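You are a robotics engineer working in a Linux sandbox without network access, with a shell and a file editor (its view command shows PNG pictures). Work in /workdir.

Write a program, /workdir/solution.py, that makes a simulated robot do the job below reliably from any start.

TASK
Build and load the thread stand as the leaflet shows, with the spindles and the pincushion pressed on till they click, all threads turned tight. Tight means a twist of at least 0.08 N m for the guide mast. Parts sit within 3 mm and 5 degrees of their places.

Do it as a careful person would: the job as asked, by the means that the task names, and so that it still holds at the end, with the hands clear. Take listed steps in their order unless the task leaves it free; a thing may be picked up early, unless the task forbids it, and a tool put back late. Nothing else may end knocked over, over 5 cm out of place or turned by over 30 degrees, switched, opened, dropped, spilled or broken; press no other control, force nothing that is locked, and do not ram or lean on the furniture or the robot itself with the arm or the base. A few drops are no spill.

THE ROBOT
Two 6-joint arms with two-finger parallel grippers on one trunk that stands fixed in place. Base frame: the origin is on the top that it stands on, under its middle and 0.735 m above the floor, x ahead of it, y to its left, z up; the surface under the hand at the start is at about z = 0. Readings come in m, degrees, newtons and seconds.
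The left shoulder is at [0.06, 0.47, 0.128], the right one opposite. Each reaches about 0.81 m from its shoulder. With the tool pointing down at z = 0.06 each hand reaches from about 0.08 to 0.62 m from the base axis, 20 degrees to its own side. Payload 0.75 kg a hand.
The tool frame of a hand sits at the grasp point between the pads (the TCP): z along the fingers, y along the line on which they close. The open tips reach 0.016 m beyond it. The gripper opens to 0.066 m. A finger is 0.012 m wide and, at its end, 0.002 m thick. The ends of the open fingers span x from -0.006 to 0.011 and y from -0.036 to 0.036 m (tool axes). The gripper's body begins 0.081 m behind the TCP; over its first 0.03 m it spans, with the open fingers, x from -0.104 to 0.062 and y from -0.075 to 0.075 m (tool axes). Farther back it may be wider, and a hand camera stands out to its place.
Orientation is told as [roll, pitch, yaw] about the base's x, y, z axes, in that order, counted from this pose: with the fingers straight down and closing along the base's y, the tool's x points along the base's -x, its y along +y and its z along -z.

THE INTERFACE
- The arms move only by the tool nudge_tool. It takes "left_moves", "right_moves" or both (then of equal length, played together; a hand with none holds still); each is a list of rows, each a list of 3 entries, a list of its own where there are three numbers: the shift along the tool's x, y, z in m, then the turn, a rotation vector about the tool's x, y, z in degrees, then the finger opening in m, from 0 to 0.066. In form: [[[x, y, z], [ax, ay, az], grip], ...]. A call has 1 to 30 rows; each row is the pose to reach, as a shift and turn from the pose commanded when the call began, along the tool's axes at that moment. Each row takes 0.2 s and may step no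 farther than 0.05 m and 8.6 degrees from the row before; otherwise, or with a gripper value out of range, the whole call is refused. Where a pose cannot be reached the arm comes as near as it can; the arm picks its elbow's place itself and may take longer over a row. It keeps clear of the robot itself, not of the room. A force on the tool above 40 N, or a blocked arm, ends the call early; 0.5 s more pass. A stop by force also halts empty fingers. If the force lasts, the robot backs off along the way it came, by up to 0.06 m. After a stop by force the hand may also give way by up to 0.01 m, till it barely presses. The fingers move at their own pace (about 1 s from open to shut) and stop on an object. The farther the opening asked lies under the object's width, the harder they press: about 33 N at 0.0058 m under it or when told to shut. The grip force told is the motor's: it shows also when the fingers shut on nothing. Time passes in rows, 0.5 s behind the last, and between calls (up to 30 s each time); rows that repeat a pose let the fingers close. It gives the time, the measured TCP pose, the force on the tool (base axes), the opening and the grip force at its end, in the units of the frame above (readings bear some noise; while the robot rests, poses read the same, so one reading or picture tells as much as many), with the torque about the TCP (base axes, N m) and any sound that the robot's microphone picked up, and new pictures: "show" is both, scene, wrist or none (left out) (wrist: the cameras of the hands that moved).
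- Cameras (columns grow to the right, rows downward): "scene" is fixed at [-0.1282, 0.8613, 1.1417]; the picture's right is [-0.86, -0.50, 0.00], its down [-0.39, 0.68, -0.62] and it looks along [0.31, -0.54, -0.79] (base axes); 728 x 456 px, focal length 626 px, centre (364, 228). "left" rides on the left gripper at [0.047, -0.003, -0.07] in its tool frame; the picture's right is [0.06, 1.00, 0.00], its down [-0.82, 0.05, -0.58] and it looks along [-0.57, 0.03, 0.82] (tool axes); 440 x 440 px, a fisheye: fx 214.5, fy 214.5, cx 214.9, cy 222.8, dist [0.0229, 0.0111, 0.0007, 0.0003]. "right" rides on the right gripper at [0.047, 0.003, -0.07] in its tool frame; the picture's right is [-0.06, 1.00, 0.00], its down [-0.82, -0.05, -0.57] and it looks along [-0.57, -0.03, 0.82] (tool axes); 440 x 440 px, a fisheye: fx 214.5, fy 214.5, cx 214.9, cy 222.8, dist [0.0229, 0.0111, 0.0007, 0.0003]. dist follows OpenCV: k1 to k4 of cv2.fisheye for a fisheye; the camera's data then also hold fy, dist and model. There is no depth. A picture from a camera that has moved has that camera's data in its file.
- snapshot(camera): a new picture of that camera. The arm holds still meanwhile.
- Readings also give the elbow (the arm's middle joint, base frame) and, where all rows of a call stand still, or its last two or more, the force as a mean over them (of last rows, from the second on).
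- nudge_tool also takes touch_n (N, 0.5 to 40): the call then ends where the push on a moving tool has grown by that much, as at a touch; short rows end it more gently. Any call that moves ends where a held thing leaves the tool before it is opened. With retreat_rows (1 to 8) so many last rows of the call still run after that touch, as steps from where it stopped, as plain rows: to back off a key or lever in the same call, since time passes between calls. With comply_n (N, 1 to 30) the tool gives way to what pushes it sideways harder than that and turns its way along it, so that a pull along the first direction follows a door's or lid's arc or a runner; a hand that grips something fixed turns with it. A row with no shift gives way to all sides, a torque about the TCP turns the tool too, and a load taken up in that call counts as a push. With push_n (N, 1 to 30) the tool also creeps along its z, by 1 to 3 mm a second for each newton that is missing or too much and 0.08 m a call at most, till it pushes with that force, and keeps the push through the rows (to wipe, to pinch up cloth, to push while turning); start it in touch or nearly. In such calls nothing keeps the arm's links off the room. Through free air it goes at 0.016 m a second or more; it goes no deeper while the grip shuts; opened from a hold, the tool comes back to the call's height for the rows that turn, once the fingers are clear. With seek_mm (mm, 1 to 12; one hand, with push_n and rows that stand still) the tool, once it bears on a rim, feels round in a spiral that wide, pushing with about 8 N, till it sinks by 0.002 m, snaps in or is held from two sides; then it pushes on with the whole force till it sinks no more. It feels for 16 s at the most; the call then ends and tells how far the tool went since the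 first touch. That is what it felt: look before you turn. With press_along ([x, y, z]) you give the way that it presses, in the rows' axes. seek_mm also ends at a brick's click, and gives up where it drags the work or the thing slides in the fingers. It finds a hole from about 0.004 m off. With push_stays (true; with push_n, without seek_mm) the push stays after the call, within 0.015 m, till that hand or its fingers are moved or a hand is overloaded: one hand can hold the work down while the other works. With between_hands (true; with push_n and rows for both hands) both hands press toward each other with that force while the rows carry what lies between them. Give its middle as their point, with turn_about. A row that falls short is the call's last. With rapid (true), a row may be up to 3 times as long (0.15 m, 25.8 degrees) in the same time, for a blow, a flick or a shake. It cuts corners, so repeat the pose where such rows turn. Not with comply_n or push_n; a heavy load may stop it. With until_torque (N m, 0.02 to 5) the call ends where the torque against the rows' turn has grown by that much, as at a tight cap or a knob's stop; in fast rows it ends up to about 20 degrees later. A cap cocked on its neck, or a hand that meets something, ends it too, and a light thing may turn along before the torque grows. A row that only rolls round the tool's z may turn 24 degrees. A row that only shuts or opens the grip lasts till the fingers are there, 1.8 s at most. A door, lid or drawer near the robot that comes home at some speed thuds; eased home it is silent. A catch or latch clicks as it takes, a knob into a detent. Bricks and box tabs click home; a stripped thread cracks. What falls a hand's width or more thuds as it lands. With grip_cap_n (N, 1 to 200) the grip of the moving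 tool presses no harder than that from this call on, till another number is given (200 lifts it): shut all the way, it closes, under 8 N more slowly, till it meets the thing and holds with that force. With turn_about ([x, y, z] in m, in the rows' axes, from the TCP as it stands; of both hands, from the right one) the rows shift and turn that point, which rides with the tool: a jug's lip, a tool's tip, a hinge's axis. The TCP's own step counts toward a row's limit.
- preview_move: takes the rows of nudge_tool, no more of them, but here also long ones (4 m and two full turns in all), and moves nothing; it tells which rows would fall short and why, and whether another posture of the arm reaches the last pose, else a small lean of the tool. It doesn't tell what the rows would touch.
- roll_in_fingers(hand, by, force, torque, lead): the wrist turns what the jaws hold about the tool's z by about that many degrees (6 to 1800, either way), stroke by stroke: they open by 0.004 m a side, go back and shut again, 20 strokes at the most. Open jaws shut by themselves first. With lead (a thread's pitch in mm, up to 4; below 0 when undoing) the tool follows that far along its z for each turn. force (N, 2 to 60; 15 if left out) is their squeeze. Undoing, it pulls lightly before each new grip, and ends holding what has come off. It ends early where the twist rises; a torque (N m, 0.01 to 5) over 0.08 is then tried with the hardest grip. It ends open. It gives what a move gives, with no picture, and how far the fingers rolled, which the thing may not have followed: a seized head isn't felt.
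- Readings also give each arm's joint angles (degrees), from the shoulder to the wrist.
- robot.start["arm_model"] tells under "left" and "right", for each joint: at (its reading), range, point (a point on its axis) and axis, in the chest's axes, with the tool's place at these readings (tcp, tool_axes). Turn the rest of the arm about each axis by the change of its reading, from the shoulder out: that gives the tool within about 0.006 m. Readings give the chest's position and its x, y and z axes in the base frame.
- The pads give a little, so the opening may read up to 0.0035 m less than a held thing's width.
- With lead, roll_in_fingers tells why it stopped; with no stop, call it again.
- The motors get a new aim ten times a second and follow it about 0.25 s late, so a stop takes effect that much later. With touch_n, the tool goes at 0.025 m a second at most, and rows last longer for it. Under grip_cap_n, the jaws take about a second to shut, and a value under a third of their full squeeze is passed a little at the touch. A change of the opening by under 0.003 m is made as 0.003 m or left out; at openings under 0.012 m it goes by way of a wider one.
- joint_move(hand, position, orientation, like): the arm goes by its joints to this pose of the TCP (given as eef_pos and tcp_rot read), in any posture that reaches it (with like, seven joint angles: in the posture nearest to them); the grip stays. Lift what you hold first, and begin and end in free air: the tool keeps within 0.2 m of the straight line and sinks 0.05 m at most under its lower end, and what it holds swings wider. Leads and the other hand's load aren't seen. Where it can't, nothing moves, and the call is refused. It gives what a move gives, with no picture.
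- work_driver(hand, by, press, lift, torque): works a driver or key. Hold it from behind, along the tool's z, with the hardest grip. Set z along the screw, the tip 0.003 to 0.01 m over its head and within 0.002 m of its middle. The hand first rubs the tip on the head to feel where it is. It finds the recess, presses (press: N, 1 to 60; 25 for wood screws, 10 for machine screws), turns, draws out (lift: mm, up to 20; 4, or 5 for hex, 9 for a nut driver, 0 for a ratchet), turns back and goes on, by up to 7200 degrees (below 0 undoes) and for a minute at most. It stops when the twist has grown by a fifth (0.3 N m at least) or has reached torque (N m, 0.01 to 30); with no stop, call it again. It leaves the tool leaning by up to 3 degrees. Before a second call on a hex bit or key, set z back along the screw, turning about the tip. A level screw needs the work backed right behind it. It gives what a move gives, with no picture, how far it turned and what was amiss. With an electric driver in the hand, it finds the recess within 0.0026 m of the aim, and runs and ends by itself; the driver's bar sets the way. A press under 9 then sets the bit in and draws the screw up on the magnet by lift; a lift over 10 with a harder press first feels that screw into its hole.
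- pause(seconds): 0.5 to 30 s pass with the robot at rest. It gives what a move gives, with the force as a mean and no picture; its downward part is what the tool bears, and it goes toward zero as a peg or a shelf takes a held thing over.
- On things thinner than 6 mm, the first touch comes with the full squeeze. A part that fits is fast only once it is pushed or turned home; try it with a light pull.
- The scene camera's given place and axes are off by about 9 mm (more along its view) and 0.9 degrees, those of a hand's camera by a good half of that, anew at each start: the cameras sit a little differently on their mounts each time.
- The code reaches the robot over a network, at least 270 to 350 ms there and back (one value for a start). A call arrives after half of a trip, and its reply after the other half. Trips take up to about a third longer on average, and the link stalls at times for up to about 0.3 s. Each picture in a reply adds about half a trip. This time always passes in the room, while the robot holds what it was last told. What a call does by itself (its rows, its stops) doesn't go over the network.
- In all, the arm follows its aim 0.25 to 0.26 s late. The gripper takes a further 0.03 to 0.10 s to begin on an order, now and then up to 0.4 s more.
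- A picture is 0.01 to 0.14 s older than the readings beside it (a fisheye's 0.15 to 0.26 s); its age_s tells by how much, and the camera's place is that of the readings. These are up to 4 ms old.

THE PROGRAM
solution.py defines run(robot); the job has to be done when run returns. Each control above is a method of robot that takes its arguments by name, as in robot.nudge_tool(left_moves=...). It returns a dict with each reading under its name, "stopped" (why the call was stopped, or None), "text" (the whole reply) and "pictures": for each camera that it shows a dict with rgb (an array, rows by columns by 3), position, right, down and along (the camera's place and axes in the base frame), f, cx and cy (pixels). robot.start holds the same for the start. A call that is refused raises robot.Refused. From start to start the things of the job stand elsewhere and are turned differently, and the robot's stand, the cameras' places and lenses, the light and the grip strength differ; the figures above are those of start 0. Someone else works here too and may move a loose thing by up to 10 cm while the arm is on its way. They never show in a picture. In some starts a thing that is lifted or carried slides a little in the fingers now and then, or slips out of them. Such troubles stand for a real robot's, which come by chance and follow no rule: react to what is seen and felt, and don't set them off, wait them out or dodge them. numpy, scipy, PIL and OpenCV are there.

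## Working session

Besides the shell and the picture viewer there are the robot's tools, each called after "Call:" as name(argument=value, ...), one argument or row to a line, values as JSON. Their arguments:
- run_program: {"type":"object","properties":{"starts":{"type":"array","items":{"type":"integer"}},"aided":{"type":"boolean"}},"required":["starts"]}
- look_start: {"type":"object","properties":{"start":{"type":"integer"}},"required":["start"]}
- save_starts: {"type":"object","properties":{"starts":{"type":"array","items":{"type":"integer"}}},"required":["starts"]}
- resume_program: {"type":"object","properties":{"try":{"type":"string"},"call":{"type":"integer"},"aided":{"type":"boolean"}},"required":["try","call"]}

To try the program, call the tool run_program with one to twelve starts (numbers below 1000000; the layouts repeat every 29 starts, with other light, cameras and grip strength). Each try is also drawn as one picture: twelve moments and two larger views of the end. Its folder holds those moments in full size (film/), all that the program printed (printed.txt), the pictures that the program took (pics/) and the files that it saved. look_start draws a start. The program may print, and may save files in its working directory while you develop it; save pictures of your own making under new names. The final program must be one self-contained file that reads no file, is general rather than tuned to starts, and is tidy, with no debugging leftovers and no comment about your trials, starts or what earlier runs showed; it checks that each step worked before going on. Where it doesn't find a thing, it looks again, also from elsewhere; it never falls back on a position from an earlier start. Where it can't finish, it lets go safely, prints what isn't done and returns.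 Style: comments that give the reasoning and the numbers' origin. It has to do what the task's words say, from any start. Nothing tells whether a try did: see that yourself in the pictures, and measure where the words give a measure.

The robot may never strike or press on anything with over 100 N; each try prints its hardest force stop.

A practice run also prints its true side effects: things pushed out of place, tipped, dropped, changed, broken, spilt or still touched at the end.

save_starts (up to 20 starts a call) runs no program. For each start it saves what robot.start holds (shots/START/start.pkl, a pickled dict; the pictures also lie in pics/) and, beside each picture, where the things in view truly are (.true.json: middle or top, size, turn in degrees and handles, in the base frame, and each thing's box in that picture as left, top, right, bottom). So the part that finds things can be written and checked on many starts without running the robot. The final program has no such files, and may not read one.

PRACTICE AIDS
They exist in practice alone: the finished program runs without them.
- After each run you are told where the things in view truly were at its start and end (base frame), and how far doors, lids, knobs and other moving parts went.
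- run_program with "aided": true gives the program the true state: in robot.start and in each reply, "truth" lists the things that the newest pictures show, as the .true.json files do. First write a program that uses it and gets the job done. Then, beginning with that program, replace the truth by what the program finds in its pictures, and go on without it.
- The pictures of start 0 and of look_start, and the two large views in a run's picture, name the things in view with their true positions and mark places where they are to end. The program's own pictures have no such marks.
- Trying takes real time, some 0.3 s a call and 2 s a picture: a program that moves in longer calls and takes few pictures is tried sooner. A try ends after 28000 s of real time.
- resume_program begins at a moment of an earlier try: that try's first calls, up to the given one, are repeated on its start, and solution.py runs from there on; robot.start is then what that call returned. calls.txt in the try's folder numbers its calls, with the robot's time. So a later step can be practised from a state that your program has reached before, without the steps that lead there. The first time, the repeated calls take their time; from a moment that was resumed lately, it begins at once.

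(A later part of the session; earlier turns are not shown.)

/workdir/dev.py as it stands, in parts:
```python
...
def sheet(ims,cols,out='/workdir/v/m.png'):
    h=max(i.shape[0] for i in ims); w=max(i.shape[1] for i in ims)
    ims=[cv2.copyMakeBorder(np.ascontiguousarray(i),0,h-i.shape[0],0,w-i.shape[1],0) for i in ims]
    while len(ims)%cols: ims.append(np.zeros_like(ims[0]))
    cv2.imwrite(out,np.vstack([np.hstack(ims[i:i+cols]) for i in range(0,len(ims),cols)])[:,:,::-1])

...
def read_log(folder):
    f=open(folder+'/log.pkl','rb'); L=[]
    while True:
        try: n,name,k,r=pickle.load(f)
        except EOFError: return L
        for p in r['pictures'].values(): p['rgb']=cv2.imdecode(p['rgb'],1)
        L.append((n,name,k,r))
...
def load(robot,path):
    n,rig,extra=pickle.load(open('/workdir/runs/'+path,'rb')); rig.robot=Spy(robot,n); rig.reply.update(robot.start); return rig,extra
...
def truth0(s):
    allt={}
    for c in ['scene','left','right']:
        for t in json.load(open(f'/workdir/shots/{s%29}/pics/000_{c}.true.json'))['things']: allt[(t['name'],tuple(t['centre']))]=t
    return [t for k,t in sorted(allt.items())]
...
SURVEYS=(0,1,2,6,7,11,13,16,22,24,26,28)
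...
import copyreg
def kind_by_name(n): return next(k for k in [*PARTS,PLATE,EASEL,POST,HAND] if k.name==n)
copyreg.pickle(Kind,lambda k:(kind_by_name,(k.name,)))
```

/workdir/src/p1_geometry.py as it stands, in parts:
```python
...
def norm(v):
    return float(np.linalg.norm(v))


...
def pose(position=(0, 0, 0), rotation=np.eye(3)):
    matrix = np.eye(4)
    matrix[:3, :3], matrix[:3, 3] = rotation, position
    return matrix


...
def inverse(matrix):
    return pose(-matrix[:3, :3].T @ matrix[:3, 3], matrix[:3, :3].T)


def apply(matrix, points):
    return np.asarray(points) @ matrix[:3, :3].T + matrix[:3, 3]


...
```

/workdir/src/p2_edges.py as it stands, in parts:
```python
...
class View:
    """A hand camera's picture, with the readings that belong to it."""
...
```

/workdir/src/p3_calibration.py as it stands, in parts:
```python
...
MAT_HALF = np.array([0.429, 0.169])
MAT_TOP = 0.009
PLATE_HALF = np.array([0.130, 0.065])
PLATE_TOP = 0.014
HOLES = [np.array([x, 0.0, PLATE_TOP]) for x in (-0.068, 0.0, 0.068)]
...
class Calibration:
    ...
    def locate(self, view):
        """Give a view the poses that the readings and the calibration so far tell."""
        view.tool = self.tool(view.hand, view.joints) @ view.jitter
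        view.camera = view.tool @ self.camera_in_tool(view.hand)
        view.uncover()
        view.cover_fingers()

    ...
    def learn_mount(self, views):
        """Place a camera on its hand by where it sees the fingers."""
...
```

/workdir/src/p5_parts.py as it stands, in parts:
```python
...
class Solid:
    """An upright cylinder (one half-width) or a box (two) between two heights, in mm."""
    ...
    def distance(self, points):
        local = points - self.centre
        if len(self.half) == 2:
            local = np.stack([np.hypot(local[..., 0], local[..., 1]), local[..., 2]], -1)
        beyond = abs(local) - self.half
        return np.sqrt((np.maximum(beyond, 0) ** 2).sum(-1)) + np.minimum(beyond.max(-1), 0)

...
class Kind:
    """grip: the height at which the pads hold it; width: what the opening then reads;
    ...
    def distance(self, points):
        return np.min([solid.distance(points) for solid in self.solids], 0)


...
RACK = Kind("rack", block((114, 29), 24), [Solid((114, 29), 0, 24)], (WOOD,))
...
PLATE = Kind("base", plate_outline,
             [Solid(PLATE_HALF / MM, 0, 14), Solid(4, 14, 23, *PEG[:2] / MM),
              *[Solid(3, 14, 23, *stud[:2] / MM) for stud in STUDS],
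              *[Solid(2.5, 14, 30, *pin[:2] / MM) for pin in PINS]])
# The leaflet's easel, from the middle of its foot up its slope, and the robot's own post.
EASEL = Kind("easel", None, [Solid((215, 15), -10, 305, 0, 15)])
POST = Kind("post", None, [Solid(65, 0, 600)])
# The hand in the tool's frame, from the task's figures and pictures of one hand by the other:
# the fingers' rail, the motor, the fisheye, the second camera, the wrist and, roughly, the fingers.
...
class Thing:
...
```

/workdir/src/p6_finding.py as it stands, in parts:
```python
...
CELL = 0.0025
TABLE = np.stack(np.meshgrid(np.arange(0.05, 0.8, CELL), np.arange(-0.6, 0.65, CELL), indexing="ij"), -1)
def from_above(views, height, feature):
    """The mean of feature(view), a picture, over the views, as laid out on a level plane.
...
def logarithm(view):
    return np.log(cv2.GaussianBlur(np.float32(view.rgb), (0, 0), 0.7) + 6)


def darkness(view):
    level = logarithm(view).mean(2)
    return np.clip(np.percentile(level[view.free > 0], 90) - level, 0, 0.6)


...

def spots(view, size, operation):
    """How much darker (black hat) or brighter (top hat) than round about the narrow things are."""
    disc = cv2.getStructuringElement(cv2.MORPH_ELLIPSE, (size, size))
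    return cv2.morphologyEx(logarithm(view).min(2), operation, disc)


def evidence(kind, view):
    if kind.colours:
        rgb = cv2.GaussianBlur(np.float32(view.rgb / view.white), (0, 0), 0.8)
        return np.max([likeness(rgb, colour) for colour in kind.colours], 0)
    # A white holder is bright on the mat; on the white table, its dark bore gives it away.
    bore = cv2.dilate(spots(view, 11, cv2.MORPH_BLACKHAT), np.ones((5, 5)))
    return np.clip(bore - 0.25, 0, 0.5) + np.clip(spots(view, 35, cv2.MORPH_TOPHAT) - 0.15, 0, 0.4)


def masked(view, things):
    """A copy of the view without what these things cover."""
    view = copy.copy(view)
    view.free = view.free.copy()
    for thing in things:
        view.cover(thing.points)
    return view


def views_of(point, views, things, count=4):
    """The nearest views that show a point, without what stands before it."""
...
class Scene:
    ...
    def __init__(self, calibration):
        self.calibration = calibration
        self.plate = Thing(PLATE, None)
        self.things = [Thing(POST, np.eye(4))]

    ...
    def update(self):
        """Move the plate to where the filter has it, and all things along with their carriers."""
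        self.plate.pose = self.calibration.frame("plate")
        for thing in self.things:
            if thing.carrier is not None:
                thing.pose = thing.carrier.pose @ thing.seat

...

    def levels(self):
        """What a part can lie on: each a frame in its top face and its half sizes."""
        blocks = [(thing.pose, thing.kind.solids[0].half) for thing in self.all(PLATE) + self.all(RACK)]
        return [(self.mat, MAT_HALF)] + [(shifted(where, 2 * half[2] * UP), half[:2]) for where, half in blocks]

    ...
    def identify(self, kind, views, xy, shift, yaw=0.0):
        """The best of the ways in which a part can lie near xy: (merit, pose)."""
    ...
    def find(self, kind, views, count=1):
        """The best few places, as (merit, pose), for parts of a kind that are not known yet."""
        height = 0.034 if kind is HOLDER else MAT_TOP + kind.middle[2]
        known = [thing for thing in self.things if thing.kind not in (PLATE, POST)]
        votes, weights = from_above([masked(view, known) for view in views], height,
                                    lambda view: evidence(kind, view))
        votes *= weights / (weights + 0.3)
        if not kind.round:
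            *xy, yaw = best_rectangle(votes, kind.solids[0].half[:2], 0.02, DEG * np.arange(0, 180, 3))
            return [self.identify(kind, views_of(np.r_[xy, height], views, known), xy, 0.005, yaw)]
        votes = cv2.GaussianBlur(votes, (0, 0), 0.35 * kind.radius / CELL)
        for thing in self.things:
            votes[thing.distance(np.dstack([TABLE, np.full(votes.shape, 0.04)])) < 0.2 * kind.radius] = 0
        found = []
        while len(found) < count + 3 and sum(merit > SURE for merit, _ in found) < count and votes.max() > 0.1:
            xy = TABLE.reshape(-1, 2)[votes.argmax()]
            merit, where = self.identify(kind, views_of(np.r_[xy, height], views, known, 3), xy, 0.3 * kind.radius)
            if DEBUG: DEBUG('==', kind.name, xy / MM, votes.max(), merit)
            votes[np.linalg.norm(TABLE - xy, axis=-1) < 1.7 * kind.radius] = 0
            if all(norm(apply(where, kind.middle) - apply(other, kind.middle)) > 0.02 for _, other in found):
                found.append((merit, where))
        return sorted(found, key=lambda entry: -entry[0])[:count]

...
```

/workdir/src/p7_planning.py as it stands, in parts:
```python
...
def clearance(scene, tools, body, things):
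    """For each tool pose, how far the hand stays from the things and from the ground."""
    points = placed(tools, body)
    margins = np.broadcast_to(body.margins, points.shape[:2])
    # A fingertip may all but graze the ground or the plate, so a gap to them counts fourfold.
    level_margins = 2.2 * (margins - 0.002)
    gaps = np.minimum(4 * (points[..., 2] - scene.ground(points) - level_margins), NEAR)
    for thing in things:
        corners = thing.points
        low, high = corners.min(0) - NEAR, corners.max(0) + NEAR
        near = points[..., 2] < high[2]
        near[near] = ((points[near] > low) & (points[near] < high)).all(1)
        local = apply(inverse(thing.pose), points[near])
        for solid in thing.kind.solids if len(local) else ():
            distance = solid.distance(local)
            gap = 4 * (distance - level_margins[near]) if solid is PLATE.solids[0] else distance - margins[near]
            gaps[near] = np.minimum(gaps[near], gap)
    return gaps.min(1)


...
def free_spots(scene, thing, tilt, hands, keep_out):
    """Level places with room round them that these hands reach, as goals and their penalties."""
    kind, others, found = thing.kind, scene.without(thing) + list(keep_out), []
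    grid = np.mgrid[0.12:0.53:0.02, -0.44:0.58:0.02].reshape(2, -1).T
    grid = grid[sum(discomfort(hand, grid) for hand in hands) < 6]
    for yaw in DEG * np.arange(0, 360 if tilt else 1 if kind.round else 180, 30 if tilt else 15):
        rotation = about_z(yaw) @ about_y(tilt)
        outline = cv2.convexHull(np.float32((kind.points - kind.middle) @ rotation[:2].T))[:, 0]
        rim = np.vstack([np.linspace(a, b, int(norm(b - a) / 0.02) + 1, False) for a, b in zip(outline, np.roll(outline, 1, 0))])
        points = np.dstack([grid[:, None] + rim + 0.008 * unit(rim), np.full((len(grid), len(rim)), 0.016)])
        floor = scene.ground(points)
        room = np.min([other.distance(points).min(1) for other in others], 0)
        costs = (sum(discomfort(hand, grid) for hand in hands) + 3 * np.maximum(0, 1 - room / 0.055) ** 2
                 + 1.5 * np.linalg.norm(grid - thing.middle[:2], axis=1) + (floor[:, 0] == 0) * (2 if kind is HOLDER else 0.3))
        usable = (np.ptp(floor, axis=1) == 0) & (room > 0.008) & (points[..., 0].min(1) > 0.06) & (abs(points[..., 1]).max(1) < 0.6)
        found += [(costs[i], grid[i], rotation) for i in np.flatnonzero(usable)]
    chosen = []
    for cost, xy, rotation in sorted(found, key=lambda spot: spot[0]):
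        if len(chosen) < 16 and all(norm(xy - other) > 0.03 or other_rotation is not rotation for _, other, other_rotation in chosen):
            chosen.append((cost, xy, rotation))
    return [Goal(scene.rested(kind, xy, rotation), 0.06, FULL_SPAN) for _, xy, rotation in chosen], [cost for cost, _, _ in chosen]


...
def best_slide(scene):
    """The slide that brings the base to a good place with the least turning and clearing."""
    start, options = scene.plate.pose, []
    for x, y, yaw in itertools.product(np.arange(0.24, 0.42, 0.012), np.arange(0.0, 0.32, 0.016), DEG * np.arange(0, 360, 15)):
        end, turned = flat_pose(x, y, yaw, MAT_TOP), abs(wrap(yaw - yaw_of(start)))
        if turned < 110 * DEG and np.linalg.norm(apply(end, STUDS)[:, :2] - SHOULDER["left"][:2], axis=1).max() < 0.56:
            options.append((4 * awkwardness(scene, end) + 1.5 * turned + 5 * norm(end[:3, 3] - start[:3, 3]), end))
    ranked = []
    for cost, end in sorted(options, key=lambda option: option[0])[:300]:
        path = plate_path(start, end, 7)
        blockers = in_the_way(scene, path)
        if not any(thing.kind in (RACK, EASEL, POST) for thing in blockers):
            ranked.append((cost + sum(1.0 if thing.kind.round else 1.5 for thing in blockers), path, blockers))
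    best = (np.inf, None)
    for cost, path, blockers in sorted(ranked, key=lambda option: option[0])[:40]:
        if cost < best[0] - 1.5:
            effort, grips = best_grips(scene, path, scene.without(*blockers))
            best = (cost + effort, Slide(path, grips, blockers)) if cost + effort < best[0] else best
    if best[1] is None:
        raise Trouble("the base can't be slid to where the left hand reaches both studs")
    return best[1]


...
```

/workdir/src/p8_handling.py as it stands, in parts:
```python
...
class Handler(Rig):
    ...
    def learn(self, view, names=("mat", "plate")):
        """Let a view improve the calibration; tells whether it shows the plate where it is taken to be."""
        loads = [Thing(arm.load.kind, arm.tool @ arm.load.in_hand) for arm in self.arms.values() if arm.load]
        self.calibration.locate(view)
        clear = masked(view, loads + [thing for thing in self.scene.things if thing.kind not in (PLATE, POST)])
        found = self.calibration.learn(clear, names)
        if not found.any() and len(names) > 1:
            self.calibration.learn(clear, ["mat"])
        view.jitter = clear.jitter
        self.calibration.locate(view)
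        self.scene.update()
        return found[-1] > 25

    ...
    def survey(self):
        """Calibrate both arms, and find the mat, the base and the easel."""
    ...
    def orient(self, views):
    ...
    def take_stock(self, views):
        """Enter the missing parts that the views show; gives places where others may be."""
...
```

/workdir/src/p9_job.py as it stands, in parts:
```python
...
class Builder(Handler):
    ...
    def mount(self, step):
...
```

View /workdir/runs/021_start4/film.png

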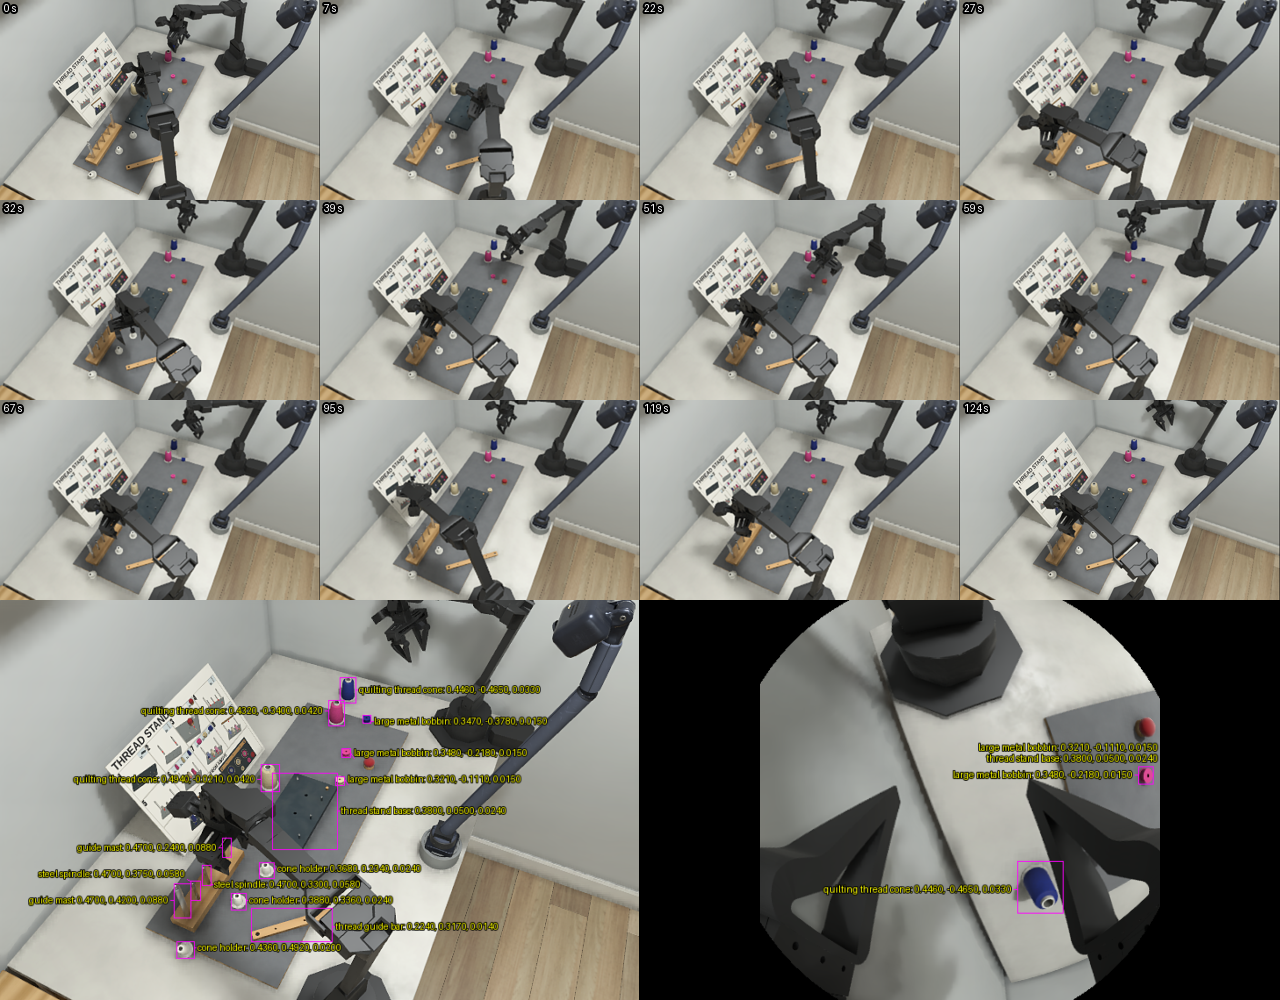

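```bash
cd /workdir && cat >> dev.py <<'E'
class End(Exception): pass
class Replay:
    """gives the recorded replies of a try, whatever is asked"""
    Refused=End
    def __init__(s,folder,n=0,stop=10**9,quiet=True):
        s.L=read_log('/workdir/runs/'+folder); s.start=s.L[0][3]; s.L=[e for e in s.L[1:] if e[0]>n]; s.n=n; s.stop=stop; s.quiet=quiet
    def note(s,*a):
        if not s.quiet: print('  #',*a)
    def __getattr__(s,name):
        def g(**k):
            if not s.L or s.n>=s.stop: raise End()
            s.n,nm,kk,r=s.L.pop(0); assert nm==name,(s.n,nm,name); return r
        return g
def views_from(b,folder,calls):
    """views of recorded snapshots, located with b's calibration"""
    rep={}; V=[]
    for n,name,k,r in read_log('/workdir/runs/'+folder):
        rep.update(r)
        if name=='snapshot' and n in calls:
            h=k['camera']; v=View(h,r['pictures'][h],rep[h+'_width'],b.calibration.mount[h]); v.white=b.white[h]; b.calibration.locate(v); v.n=n; V.append(v)
    return V
def cp(path):
    return pickle.load(open(glob.glob('/workdir/runs/'+path)[-1],'rb'))[1]
E
cat > t40.py <<'E'
from dev import *
import dev
b=Builder(Replay('021_start4')); V=b.survey(); b.take_stock(V)
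W=views_from(b,'021_start4',(44,46))
for v in W: b.learn(v)
V+=W
pickle.dump((V,b.scene),open('/tmp/v4.pkl','wb'))
known=[t for t in b.scene.things if t.kind not in (PLATE,POST)]
votes,w=from_above([masked(v,known) for v in V],.034,lambda v:evidence(HOLDER,v))
g=from_above(V,0.0,lambda v:v.rgb.mean(2))[0]
f=lambda a:cv2.cvtColor(np.uint8(np.clip(a,0,255))[::-1,::-1],cv2.COLOR_GRAY2RGB)
sheet([f(votes*400),f(g),W[1].rgb,V[5].rgb],2)
dev.DEBUG=print
print(b.scene.identify(HOLDER,views_of(np.r_[.43,.49,.03],V,known,3),np.r_[.43,.49],.005)[0])
b.scene.find(HOLDER,V)
E
python3 t40.py
```

```text
0.7573303167420814
== cone holder [320.  -87.5] 0.40479031875168786 0.18401913875598086
== cone holder [255.  647.5] 0.3154293571360768 0.14105363164305715
== cone holder [ 137.5 -555. ] 0.3135650237803516 0.315
== cone holder [315.  647.5] 0.3029994538317232 0.14971673344069894
```

View /workdir/v/m.png

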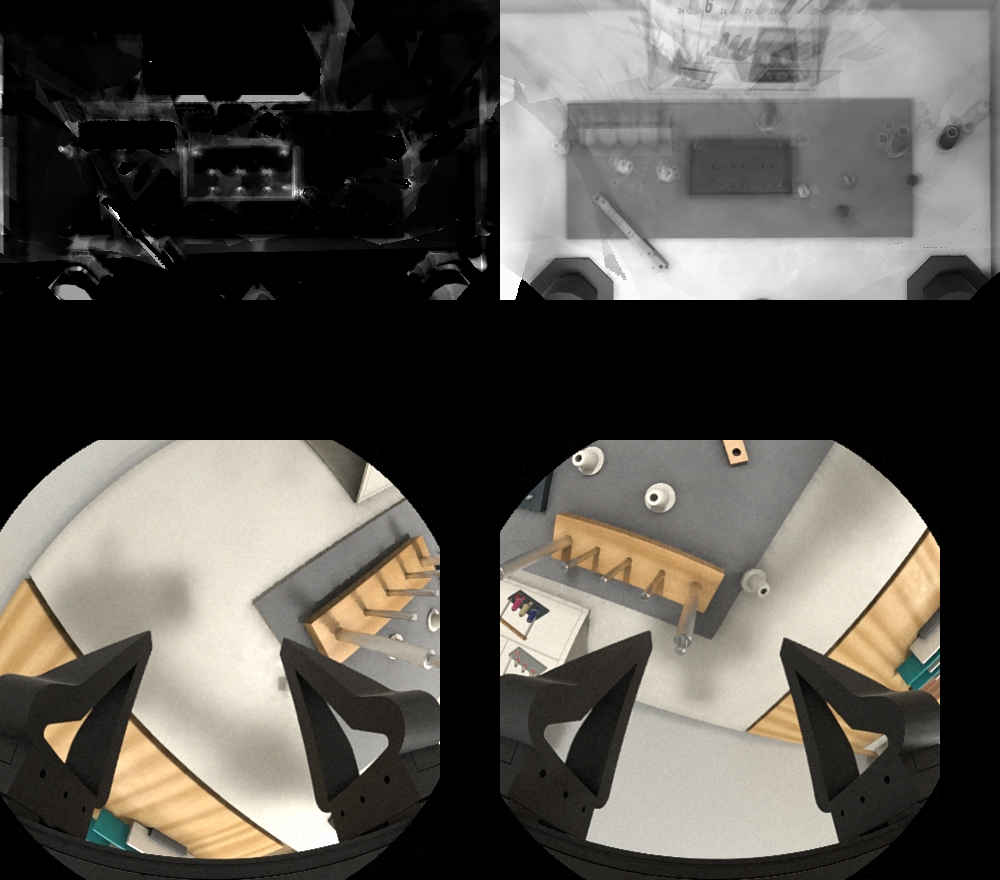

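```bash
cd /workdir && cat > t41.py <<'E'
from dev import *
import dev
S={}
for s in SURVEYS:
    L=read_log(f'/workdir/runs/020_start{s}'); b=Builder(Replay(f'020_start{s}')); cal=b.calibration; V=[]; rep=dict(L[0][3])
    for n,name,k,r in L[1:]:
        rep.update(r)
        if name=='snapshot' and k['camera']!='scene': h=k['camera']; v=View(h,r['pictures'][h],rep[h+'_width'],cal.mount[h]); v.white=b.white[h]; cal.locate(v); V.append(v)
    W=[]
    for h in SIDE:
        H=[v for v in V if v.hand==h]; cal.learn_mount(H[:3]); W+=H[2:]
    for v in W: cal.locate(v)
    b.orient(W); b.robot=None; b.reply=None; S[s]=(b,W)
pickle.dump(S,open('surv.pkl','wb'))
E
python3 t41.py; cat > t42.py <<'E'
from dev import *
import dev
S=pickle.load(open('surv.pkl','rb')); ims=[]
dev.TABLE=T=np.stack(np.meshgrid(np.arange(-.05, 0.95, .004), np.arange(-0.75, 0.75, .004), indexing="ij"), -1)
for s,(b,V) in S.items():
    g=from_above(V,0.0,lambda v:v.rgb.mean(2))[0]
    py=g[(T[:,0,0]>.25)&(T[:,0,0]<.5)].mean(0); y=T[0,:,1]; m=y<-.53; d=np.gradient(py)
    px=g[:,(y<-.25)&(y>-.5)].mean(1); x=T[:,0,0]; dx=np.gradient(px); mm=x>.65; ml=y>.55
    print(s,'right %.3f'%y[m][d[m].argmax()],'left %.3f'%y[ml][d[ml].argmin()],'back %.3f'%x[mm][dx[mm].argmin()],'mat',b.calibration.state[34:36]*1e3)
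    ims.append(cv2.cvtColor(np.uint8(np.clip(g,0,255))[::-1,::-1],cv2.COLOR_GRAY2RGB))
sheet(ims,3)
E
python3 t42.py
```

```text
0 right -0.578 left 0.674 back 0.774 mat [380.56  48.13]
1 right -0.582 left 0.674 back 0.770 mat [378.12  44.79]
2 right -0.670 left 0.582 back 0.782 mat [380.96 -44.89]
6 right -0.574 left 0.678 back 0.782 mat [380.69  51.81]
7 right -0.626 left 0.626 back 0.774 mat [381.54  -3.8 ]
11 right -0.574 left 0.678 back 0.774 mat [371.74  60.38]
13 right -0.574 left 0.682 back 0.778 mat [371.48  68.84]
16 right -0.578 left 0.674 back 0.766 mat [376.33  45.84]
22 right -0.582 left 0.670 back 0.770 mat [381.77  41.54]
24 right -0.578 left 0.678 back 0.770 mat [371.21  39.05]
26 right -0.578 left 0.678 back 0.774 mat [378.12  48.82]
28 right -0.578 left 0.678 back 0.770 mat [373.43  38.23]
```

View /workdir/v/m.png

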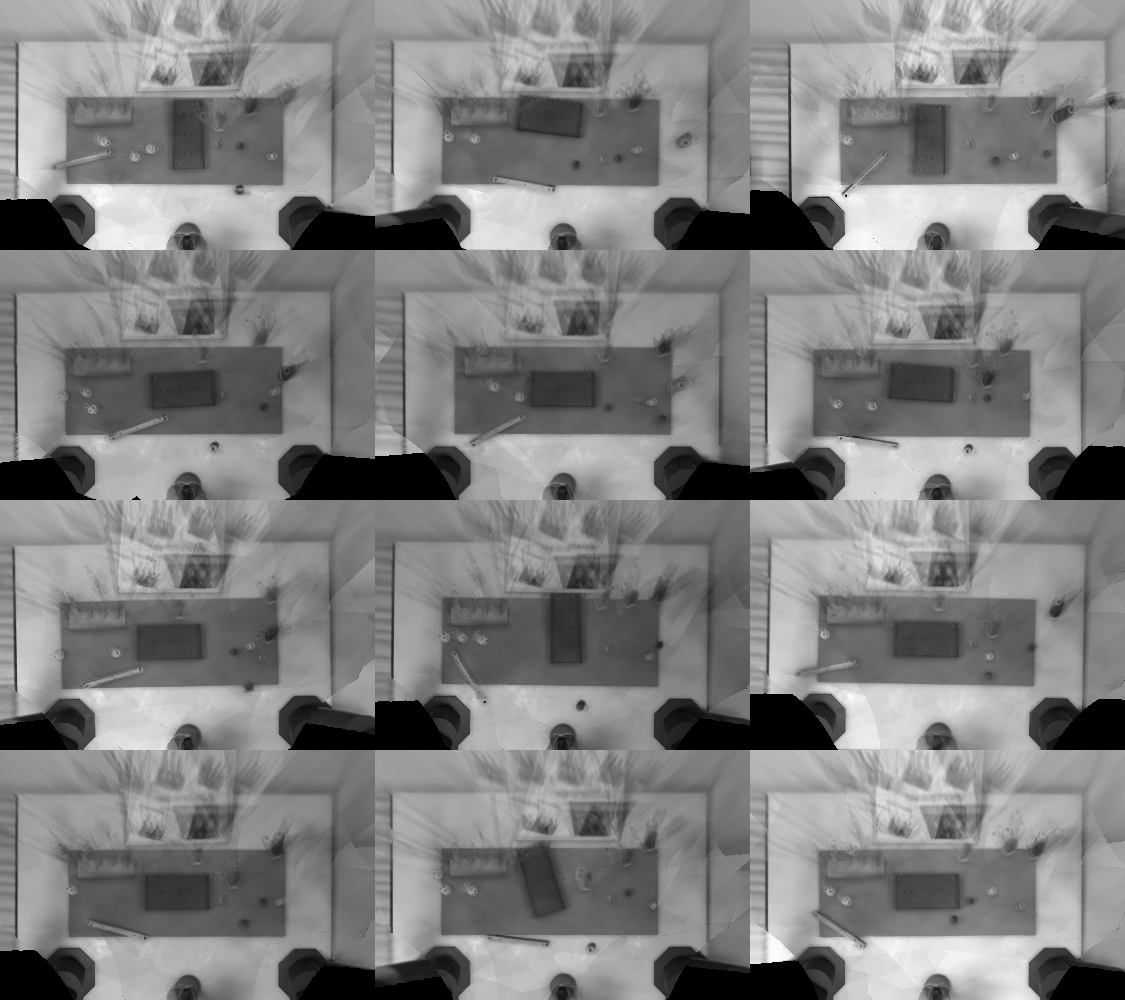

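```bash
cd /workdir && python3 - <<'E'
import re
p='src/p6_finding.py'; s=open(p).read()
old=s[s.index('def spots('):s.index('def evidence(')]
new='''def spots(view, size, operation):
    """How much darker (black hat) or brighter (top hat) than round about the things are that
    are narrower than size px in every direction; edges and stripes don't count."""
    level, line = logarithm(view).min(2), np.eye(size, dtype=np.uint8)
    lines = np.ones((1, size), np.uint8), np.ones((size, 1), np.uint8), line, line[::-1].copy()
    return np.min([cv2.morphologyEx(level, operation, line) for line in lines], 0)


'''
s=s.replace(old,new); open(p,'w').write(s)
E
cat > t43.py <<'E'
from dev import *
import dev
S=pickle.load(open('surv.pkl','rb'))
if not os.path.exists('/tmp/known.pkl'):
    H=PARTS.pop(HOLDER)
    for s,(b,V) in S.items():
        b.robot=Replay.__new__(Replay); b.robot.quiet=True; b.take_stock(V); b.robot=None
    pickle.dump(S,open('/tmp/known.pkl','wb')); PARTS[HOLDER]=H
S=pickle.load(open('/tmp/known.pkl','rb'))
def ev(a,b_,c,d,e,f):
    def g(view):
        bore = cv2.dilate(spots(view, a, cv2.MORPH_BLACKHAT), np.ones((5, 5)))
        return np.clip(bore - b_, 0, c) + np.clip(spots(view, d, cv2.MORPH_TOPHAT) - e, 0, f)
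    return g
ims=[]
for par in [(11,.25,.5,35,.15,.4),(17,.2,.5,41,.1,.4),(17,.15,.3,41,.1,.3),(21,.2,.4,51,.15,.3)]:
    out=[]
    for s,(b,V) in S.items():
        sc=b.scene; known=[t for t in sc.things if t.kind not in (PLATE,POST)]
        votes,w=from_above([masked(v,known) for v in V],.034,ev(*par)); votes*=w/(w+.3); votes=cv2.GaussianBlur(votes,(0,0),.35*.018/CELL)
        P=np.dstack([TABLE, np.full(votes.shape, 0.04)])
        for t in sc.things: votes[t.distance(P)<.004]=0
        votes[sc.plate.distance(P-[0,0,.02])<.004]=0
        for h in SIDE: votes[np.linalg.norm(TABLE-SHOULDER[h][:2],axis=-1)<.14]=0
        votes[(abs(apply(inverse(sc.mat),P)[...,0])>.6)]=0
        if par[0]==17 and par[1]==.2: ims.append(cv2.cvtColor(np.uint8(np.clip(votes*600,0,255))[::-1,::-1],cv2.COLOR_GRAY2RGB))
        T=[np.array(t['centre'][:2]) for t in truth0(s) if t['name']=='cone holder']; r=['-']*len(T)
        for i in range(15):
            xy=TABLE.reshape(-1,2)[votes.argmax()]; m=votes.max(); votes[np.linalg.norm(TABLE-xy,axis=-1)<.03]=0
            for j,t in enumerate(T):
                if norm(t-xy)<.022 and r[j]=='-': r[j]='%d(%.2f)'%(i,m) if i>2 or m<.2 else str(i)
        out.append(f'{s}:'+','.join(r))
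    print(par,*out)
sheet(ims,3)
E
python3 t43.py
```

```text
(11, 0.25, 0.5, 35, 0.15, 0.4) 0:1,2,0 1:0,1,- 2:0,-,- 6:1,8(0.12),0 7:1,0,9(0.08) 11:0,1,4(0.17) 13:1(0.14),0,- 16:0,2,1 22:0,-,- 24:0,1(0.15),10(0.06) 26:0,1,6(0.13) 28:0,1,5(0.14)
(17, 0.2, 0.5, 41, 0.1, 0.4) 0:1,2,0 1:0,1,- 2:0,-,- 6:1,10(0.14),0 7:1,0,11(0.11) 11:0,1,8(0.20) 13:4(0.15),0,- 16:0,8(0.27),1 22:0,-,- 24:0,4(0.16),13(0.07) 26:0,3(0.27),9(0.15) 28:0,1,6(0.17)
(17, 0.15, 0.3, 41, 0.1, 0.3) 0:1,2,0 1:0,1,- 2:0,11(0.10),- 6:1,10(0.10),0 7:0,1,7(0.10) 11:0,1,7(0.16) 13:2(0.11),0,- 16:0,5(0.20),1 22:0,-,- 24:0(0.18),2(0.12),- 26:0,1(0.20),13(0.11) 28:0,1,2(0.14)
(21, 0.2, 0.4, 51, 0.15, 0.3) 0:1,2,0 1:0,2,- 2:0,9(0.12),- 6:1,12(0.11),0 7:1,0,9(0.11) 11:1,0,7(0.20) 13:4(0.13),0,- 16:0,6(0.22),1 22:0,-,- 24:0,6(0.13),- 26:0,4(0.22),14(0.12) 28:0,1,6(0.16)
```

View /workdir/v/m.png

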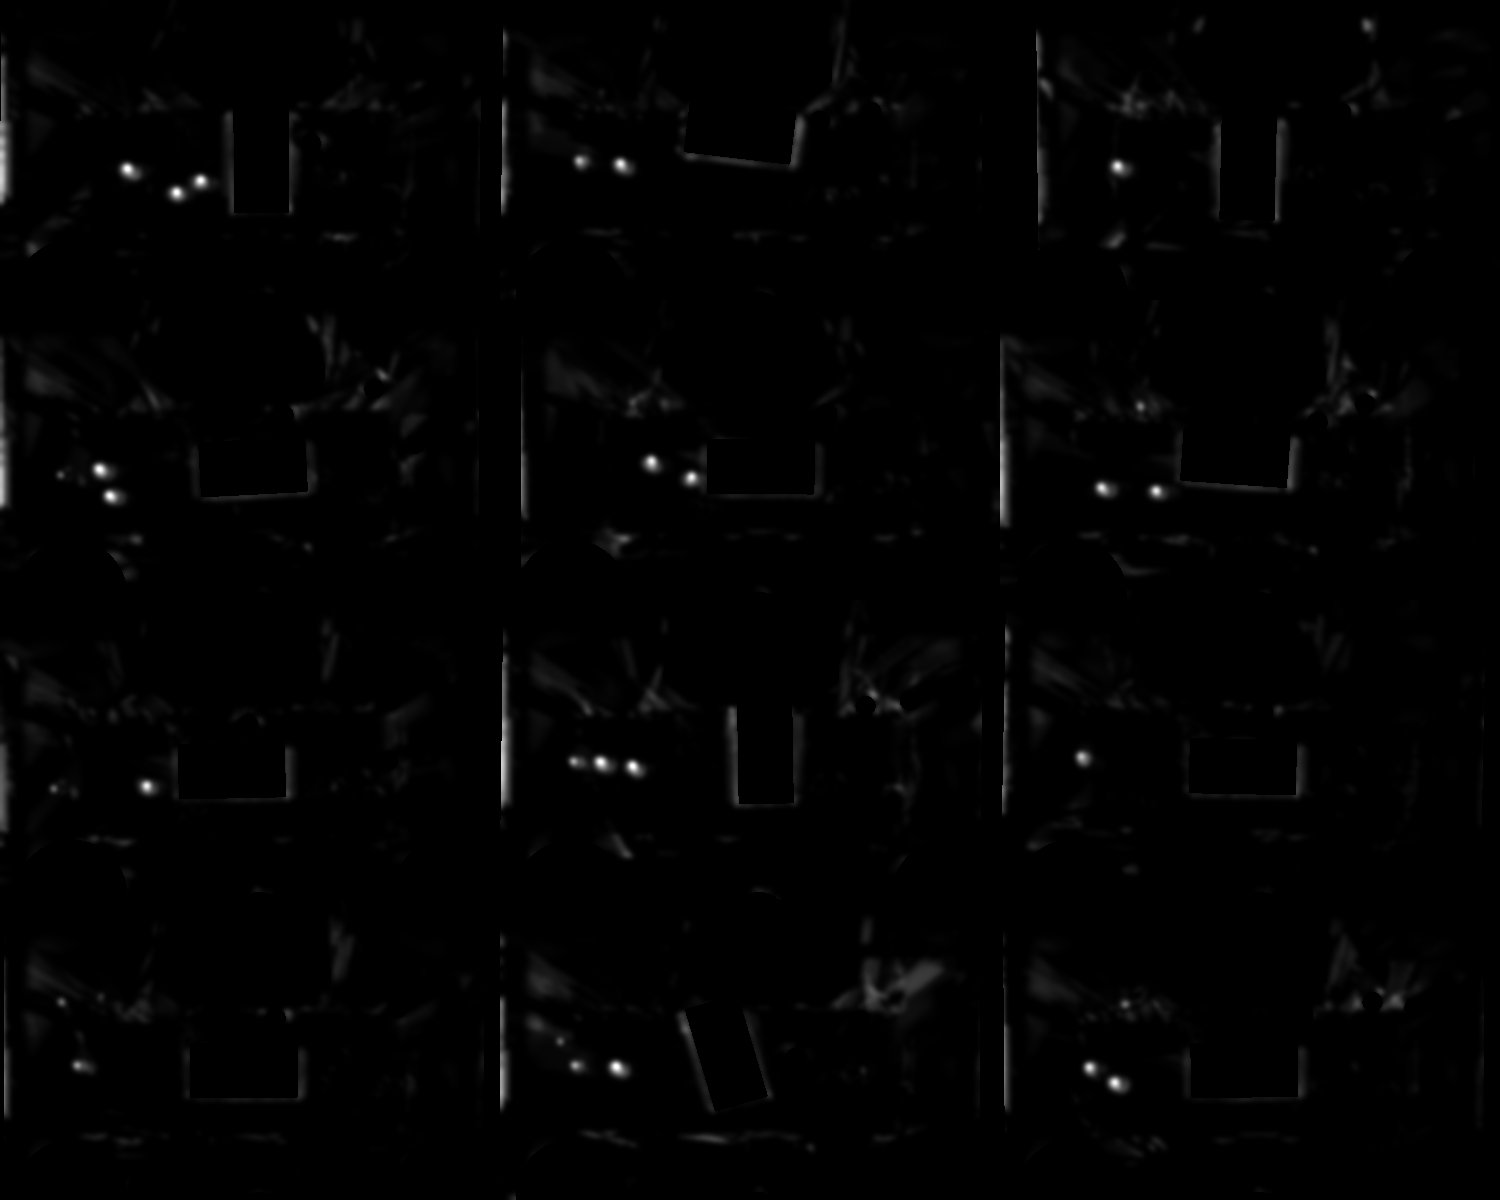

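```bash
cd /workdir && cat > t43.py <<'E'
from dev import *
import dev
S=pickle.load(open('/tmp/known.pkl','rb'))
def ev(a,b_,c,d,e,f,k,dog):
    def g(view):
        bore = cv2.dilate(spots(view, a, cv2.MORPH_BLACKHAT)*(cv2.dilate(-darkness(view),np.ones((a,a)))>-k), np.ones((5, 5)))
        return np.clip(bore - b_, 0, c) + np.clip(spots(view, d, cv2.MORPH_TOPHAT) - e, 0, f)
    return g
ims=[]
for par in [(11,.2,.5,35,.15,0,1,0),(13,.15,.5,35,.3,.2,1,0),(13,.15,.5,35,.3,.2,1,1),(13,.1,.3,35,.3,.1,1,1),(13,.1,.3,35,.3,.1,.3,1),(15,.1,.3,35,.15,.2,.4,1)]:
    out=[]
    for s,(b,V) in S.items():
        sc=b.scene; known=[t for t in sc.things if t.kind not in (PLATE,POST)]
        votes,w=from_above([masked(v,known) for v in V],.034,ev(*par)); votes*=w/(w+.3); votes=cv2.GaussianBlur(votes,(0,0),.25*.018/CELL)-par[-1]*cv2.GaussianBlur(votes,(0,0),.9*.018/CELL)
        P=np.dstack([TABLE, np.full(votes.shape, 0.04)])
        for t in sc.things: votes[t.distance(P)<.004]=0
        votes[sc.plate.distance(P-[0,0,.02])<.004]=0
        for h in SIDE: votes[np.linalg.norm(TABLE-SHOULDER[h][:2],axis=-1)<.14]=0
        votes[(abs(apply(inverse(sc.mat),P)[...,0])>.58)]=0
        T=[np.array(t['centre'][:2]) for t in truth0(s) if t['name']=='cone holder']; r=['-']*len(T)
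        for i in range(15):
            xy=TABLE.reshape(-1,2)[votes.argmax()]; m=votes.max(); votes[np.linalg.norm(TABLE-xy,axis=-1)<.03]=0
            for j,t in enumerate(T):
                if norm(t-xy)<.022 and r[j]=='-': r[j]='%d(%.2f)'%(i,m) if i>2 or m<.1 else str(i)
        out.append(f'{s}:'+','.join(r))
    print(par,*out)
E
python3 t43.py
```

```text
(11, 0.2, 0.5, 35, 0.15, 0, 1, 0) 0:0,1,2 1:1,0,10(0.05) 2:0,-,14(0.04) 6:0,2,1 7:0,1,2 11:0,1,2 13:1,0,- 16:1,0,2 22:0,-,- 24:0,1,2(0.09) 26:1,0,2 28:1,0,2
(13, 0.15, 0.5, 35, 0.3, 0.2, 1, 0) 0:0,2,1 1:0,1,11(0.07) 2:0,-,- 6:0,2,1 7:0,1,2 11:0,1,2 13:1,0,- 16:0,2,1 22:0,-,- 24:0,1,3(0.11) 26:0,1,2 28:1,0,2
(13, 0.15, 0.5, 35, 0.3, 0.2, 1, 1) 0:0,1,2 1:0,1,9(0.06) 2:0,-,14(0.05) 6:0,2,1 7:0,1,2 11:0,1,2 13:1,0,- 16:0,2,1 22:0,-,- 24:0,1,2(0.09) 26:0,1,2 28:1,0,2
(13, 0.1, 0.3, 35, 0.3, 0.1, 1, 1) 0:0,1,2 1:0,1,2(0.08) 2:0,-,7(0.05) 6:0,2,1 7:0,1,2(0.09) 11:0,1,2 13:1,0,3(0.06) 16:0,2,1 22:0,-,- 24:0,1,3(0.07) 26:0,1,2 28:1,0,2
(13, 0.1, 0.3, 35, 0.3, 0.1, 0.3, 1) 0:0,1,2 1:1,0,2(0.08) 2:0,-,3(0.05) 6:0,2,1 7:0,1,2(0.09) 11:0,1,2 13:1,0,2(0.06) 16:0,2,1 22:0,-,6(0.02) 24:0,1,3(0.07) 26:0,1,2 28:1,0,2
(15, 0.1, 0.3, 35, 0.15, 0.2, 0.4, 1) 0:0,1,2 1:0,1,2(0.08) 2:0,13(0.03),3(0.06) 6:0,2,1 7:0,1,2(0.10) 11:0,1,2 13:1,0,3(0.06) 16:0,2,1 22:0,12(0.02),13(0.02) 24:0,1,3(0.08) 26:0,1,2 28:1,0,2
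```

```bash
cd /workdir && python3 - <<'E'
p='src/p6_finding.py'; s=open(p).read()
old=s[s.index('    # A white holder is bright on the mat;'):s.index('def masked(')]
new='''    # A white holder is bright on the mat; on the white table, only its dark bore gives it away.
    amid_white = cv2.erode(darkness(view), np.ones((13, 13))) < 0.3
    bore = cv2.dilate(spots(view, 13, cv2.MORPH_BLACKHAT) * amid_white, np.ones((5, 5)))
    return 3 * (np.clip(bore - 0.1, 0, 0.3) + np.clip(spots(view, 35, cv2.MORPH_TOPHAT) - 0.3, 0, 0.1))


'''
s=s.replace(old,new)
s=s.replace('''        votes = cv2.GaussianBlur(votes, (0, 0), 0.35 * kind.radius / CELL)
        for thing in self.things:
            votes[thing.distance(np.dstack([TABLE, np.full(votes.shape, 0.04)])) < 0.2 * kind.radius] = 0
''','''        inner, outer = (cv2.GaussianBlur(votes, (0, 0), part * kind.radius / CELL) for part in (0.28, 1.0))
        points = np.dstack([TABLE, np.full(votes.shape, 0.04)])
        votes = (inner - outer) * (self.on_table(points) > 0.025)
        for thing in self.things:
            votes[thing.distance(points) < 0.2 * kind.radius] = 0
''')
s=s.replace('''    def levels(self):''','''    def on_table(self, points):
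        """How far points are from the table's nearest edge."""
        return (TABLE_HALF - abs(apply(inverse(self.mat), points)[..., :2])).min(-1)

    def off_walls(self, points):
        """How far points are from the walls, which stand along the table's right and far edges."""
        return (TABLE_HALF - apply(inverse(self.mat), points)[..., :2]).min(-1)

    def levels(self):''')
open(p,'w').write(s)
p='src/p3_calibration.py'; s=open(p).read()
s=s.replace('''MAT_TOP = 0.009
''','''MAT_TOP = 0.009
TABLE_HALF = np.array([0.615, 0.39])  # the mat lies within 0.01 m of the middle of a top 0.01 m larger
''')
open(p,'w').write(s)
p='src/p5_parts.py'; s=open(p).read()
s=s.replace('''POST = Kind("post", None, [Solid(65, 0, 600)])''','''POST = Kind("post", None, [Solid(65, 0, 600)])
FOOT = Kind("arm's foot", None, [Solid(112, 0, 50)])''').replace("and the robot's own post.","and the robot's own post and feet.")
open(p,'w').write(s)
p='src/p6_finding.py'; s=open(p).read()
s=s.replace("self.things = [Thing(POST, np.eye(4))]","self.things = [Thing(POST, np.eye(4))] + [Thing(FOOT, pose(shoulder * [1, 1, 0])) for shoulder in SHOULDER.values()]")
s=s.replace("if thing.kind not in (PLATE, POST)]","if thing.kind not in (PLATE, POST, FOOT)]")
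open(p,'w').write(s)
p='src/p7_planning.py'; s=open(p).read()
s=s.replace('''    for thing in things:
        corners = thing.points''','''    gaps = np.minimum(gaps, scene.off_walls(points) - margins)
    for thing in things:
        corners = thing.points''')
s=s.replace("(RACK, EASEL, POST) for","(RACK, EASEL, POST, FOOT) for")
s=s.replace("(points[..., 0].min(1) > 0.06) & (abs(points[..., 1]).max(1) < 0.6)","(scene.on_table(points).min(1) > 0.06)")
open(p,'w').write(s)
p='src/p8_handling.py'; s=open(p).read()
s=s.replace("if thing.kind not in (PLATE, POST)]","if thing.kind not in (PLATE, POST, FOOT)]")
open(p,'w').write(s)
E
sed -i 's/PLATE,EASEL,POST,HAND\]/PLATE,EASEL,POST,HAND,FOOT]/' dev.py
python3 t41.py; cat > t44.py <<'E'
from dev import *
import dev
S=pickle.load(open('surv.pkl','rb'))
class N:
    def __init__(s): s.L=[]
    def note(s,*a): s.L.append(a)
for s in (list(S)[int(sys.argv[1])::2]):
    b,V=S[s]; b.robot=N(); t0=time.time(); b.take_stock(V); T=truth0(s)
    print(s,'%.0fs'%(time.time()-t0),*['%s:%s%s'%(''.join(w[:2] for w in a[1].split()),a[3][-3:],'' if min(norm(np.array(t['centre'][:2])-a[2][:2]/1e3) for t in T)<.02 or a[1] in('rack','pincushion') else '?') for a in b.robot.L])
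E
python3 t44.py 0 > /tmp/a & python3 t44.py 1; wait; cat /tmp/a
```

```text
1 13s ra:.89 guba:.83 blco:.62 pico:.70 pi:.53 beco:.80 blbo:.90 pibo:.79 bebo:.66 coho:.83 coho:.81 coho:.43
6 12s ra:.91 guba:.88 blco:.75 pico:.71 pi:.69 beco:.82 blbo:.93 pibo:.86 bebo:.72 coho:.88 coho:.83 coho:.59
11 10s ra:.90 guba:.91 blco:.86 pico:.90 pi:.69 beco:.87 blbo:.93 pibo:.87 bebo:.75 coho:.84 coho:.76 coho:.69
16 9s ra:.90 guba:.87 blco:.45 pico:.85 pi:.61 beco:.79 blbo:.79 pibo:.92 bebo:.61 coho:.82 coho:.81 coho:.80
24 12s ra:.89 guba:.74 blco:.57 pico:.87 pi:.55 beco:.83 blbo:.88 pibo:.87 bebo:.55 coho:.86 coho:.44 coho:.44
28 12s ra:.90 guba:.89 blco:.53 pico:.75 pi:.53 beco:.77 blbo:.92 pibo:.83 bebo:.72 coho:.84 coho:.84 coho:.63
0 10s ra:.90 guba:.89 blco:.90 pico:.61 pi:.63 beco:.93 blbo:.93 pibo:.85 bebo:.73 coho:.85 coho:.85 coho:.84
2 12s ra:.89 guba:.96 blco:.50 pico:.91 pi:.54 beco:.86 blbo:.93 pibo:.93 bebo:.71 coho:.80 coho:.33? coho:.29?
7 12s ra:.87 guba:.85 blco:.74 pico:.81 pi:.45 beco:.89 blbo:.93 pibo:.79 bebo:.62 coho:.81 coho:.75 coho:.60
13 10s ra:.90 guba:.88 blco:.76 pico:.78 pi:.68 beco:.86 blbo:.93 pibo:.80 bebo:.62 coho:.83 coho:.63 coho:.58
22 12s ra:.89 guba:.83 blco:.65 pico:.94 pi:.54 beco:.82 blbo:.91 pibo:.88 bebo:.61 coho:.80 coho:.33? coho:.29?
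26 15s ra:.89 guba:.83 blco:.44 pico:.91 pi:.69 beco:.90 blbo:.92 pibo:.92 bebo:.64 coho:.86 coho:.83 coho:.68
```

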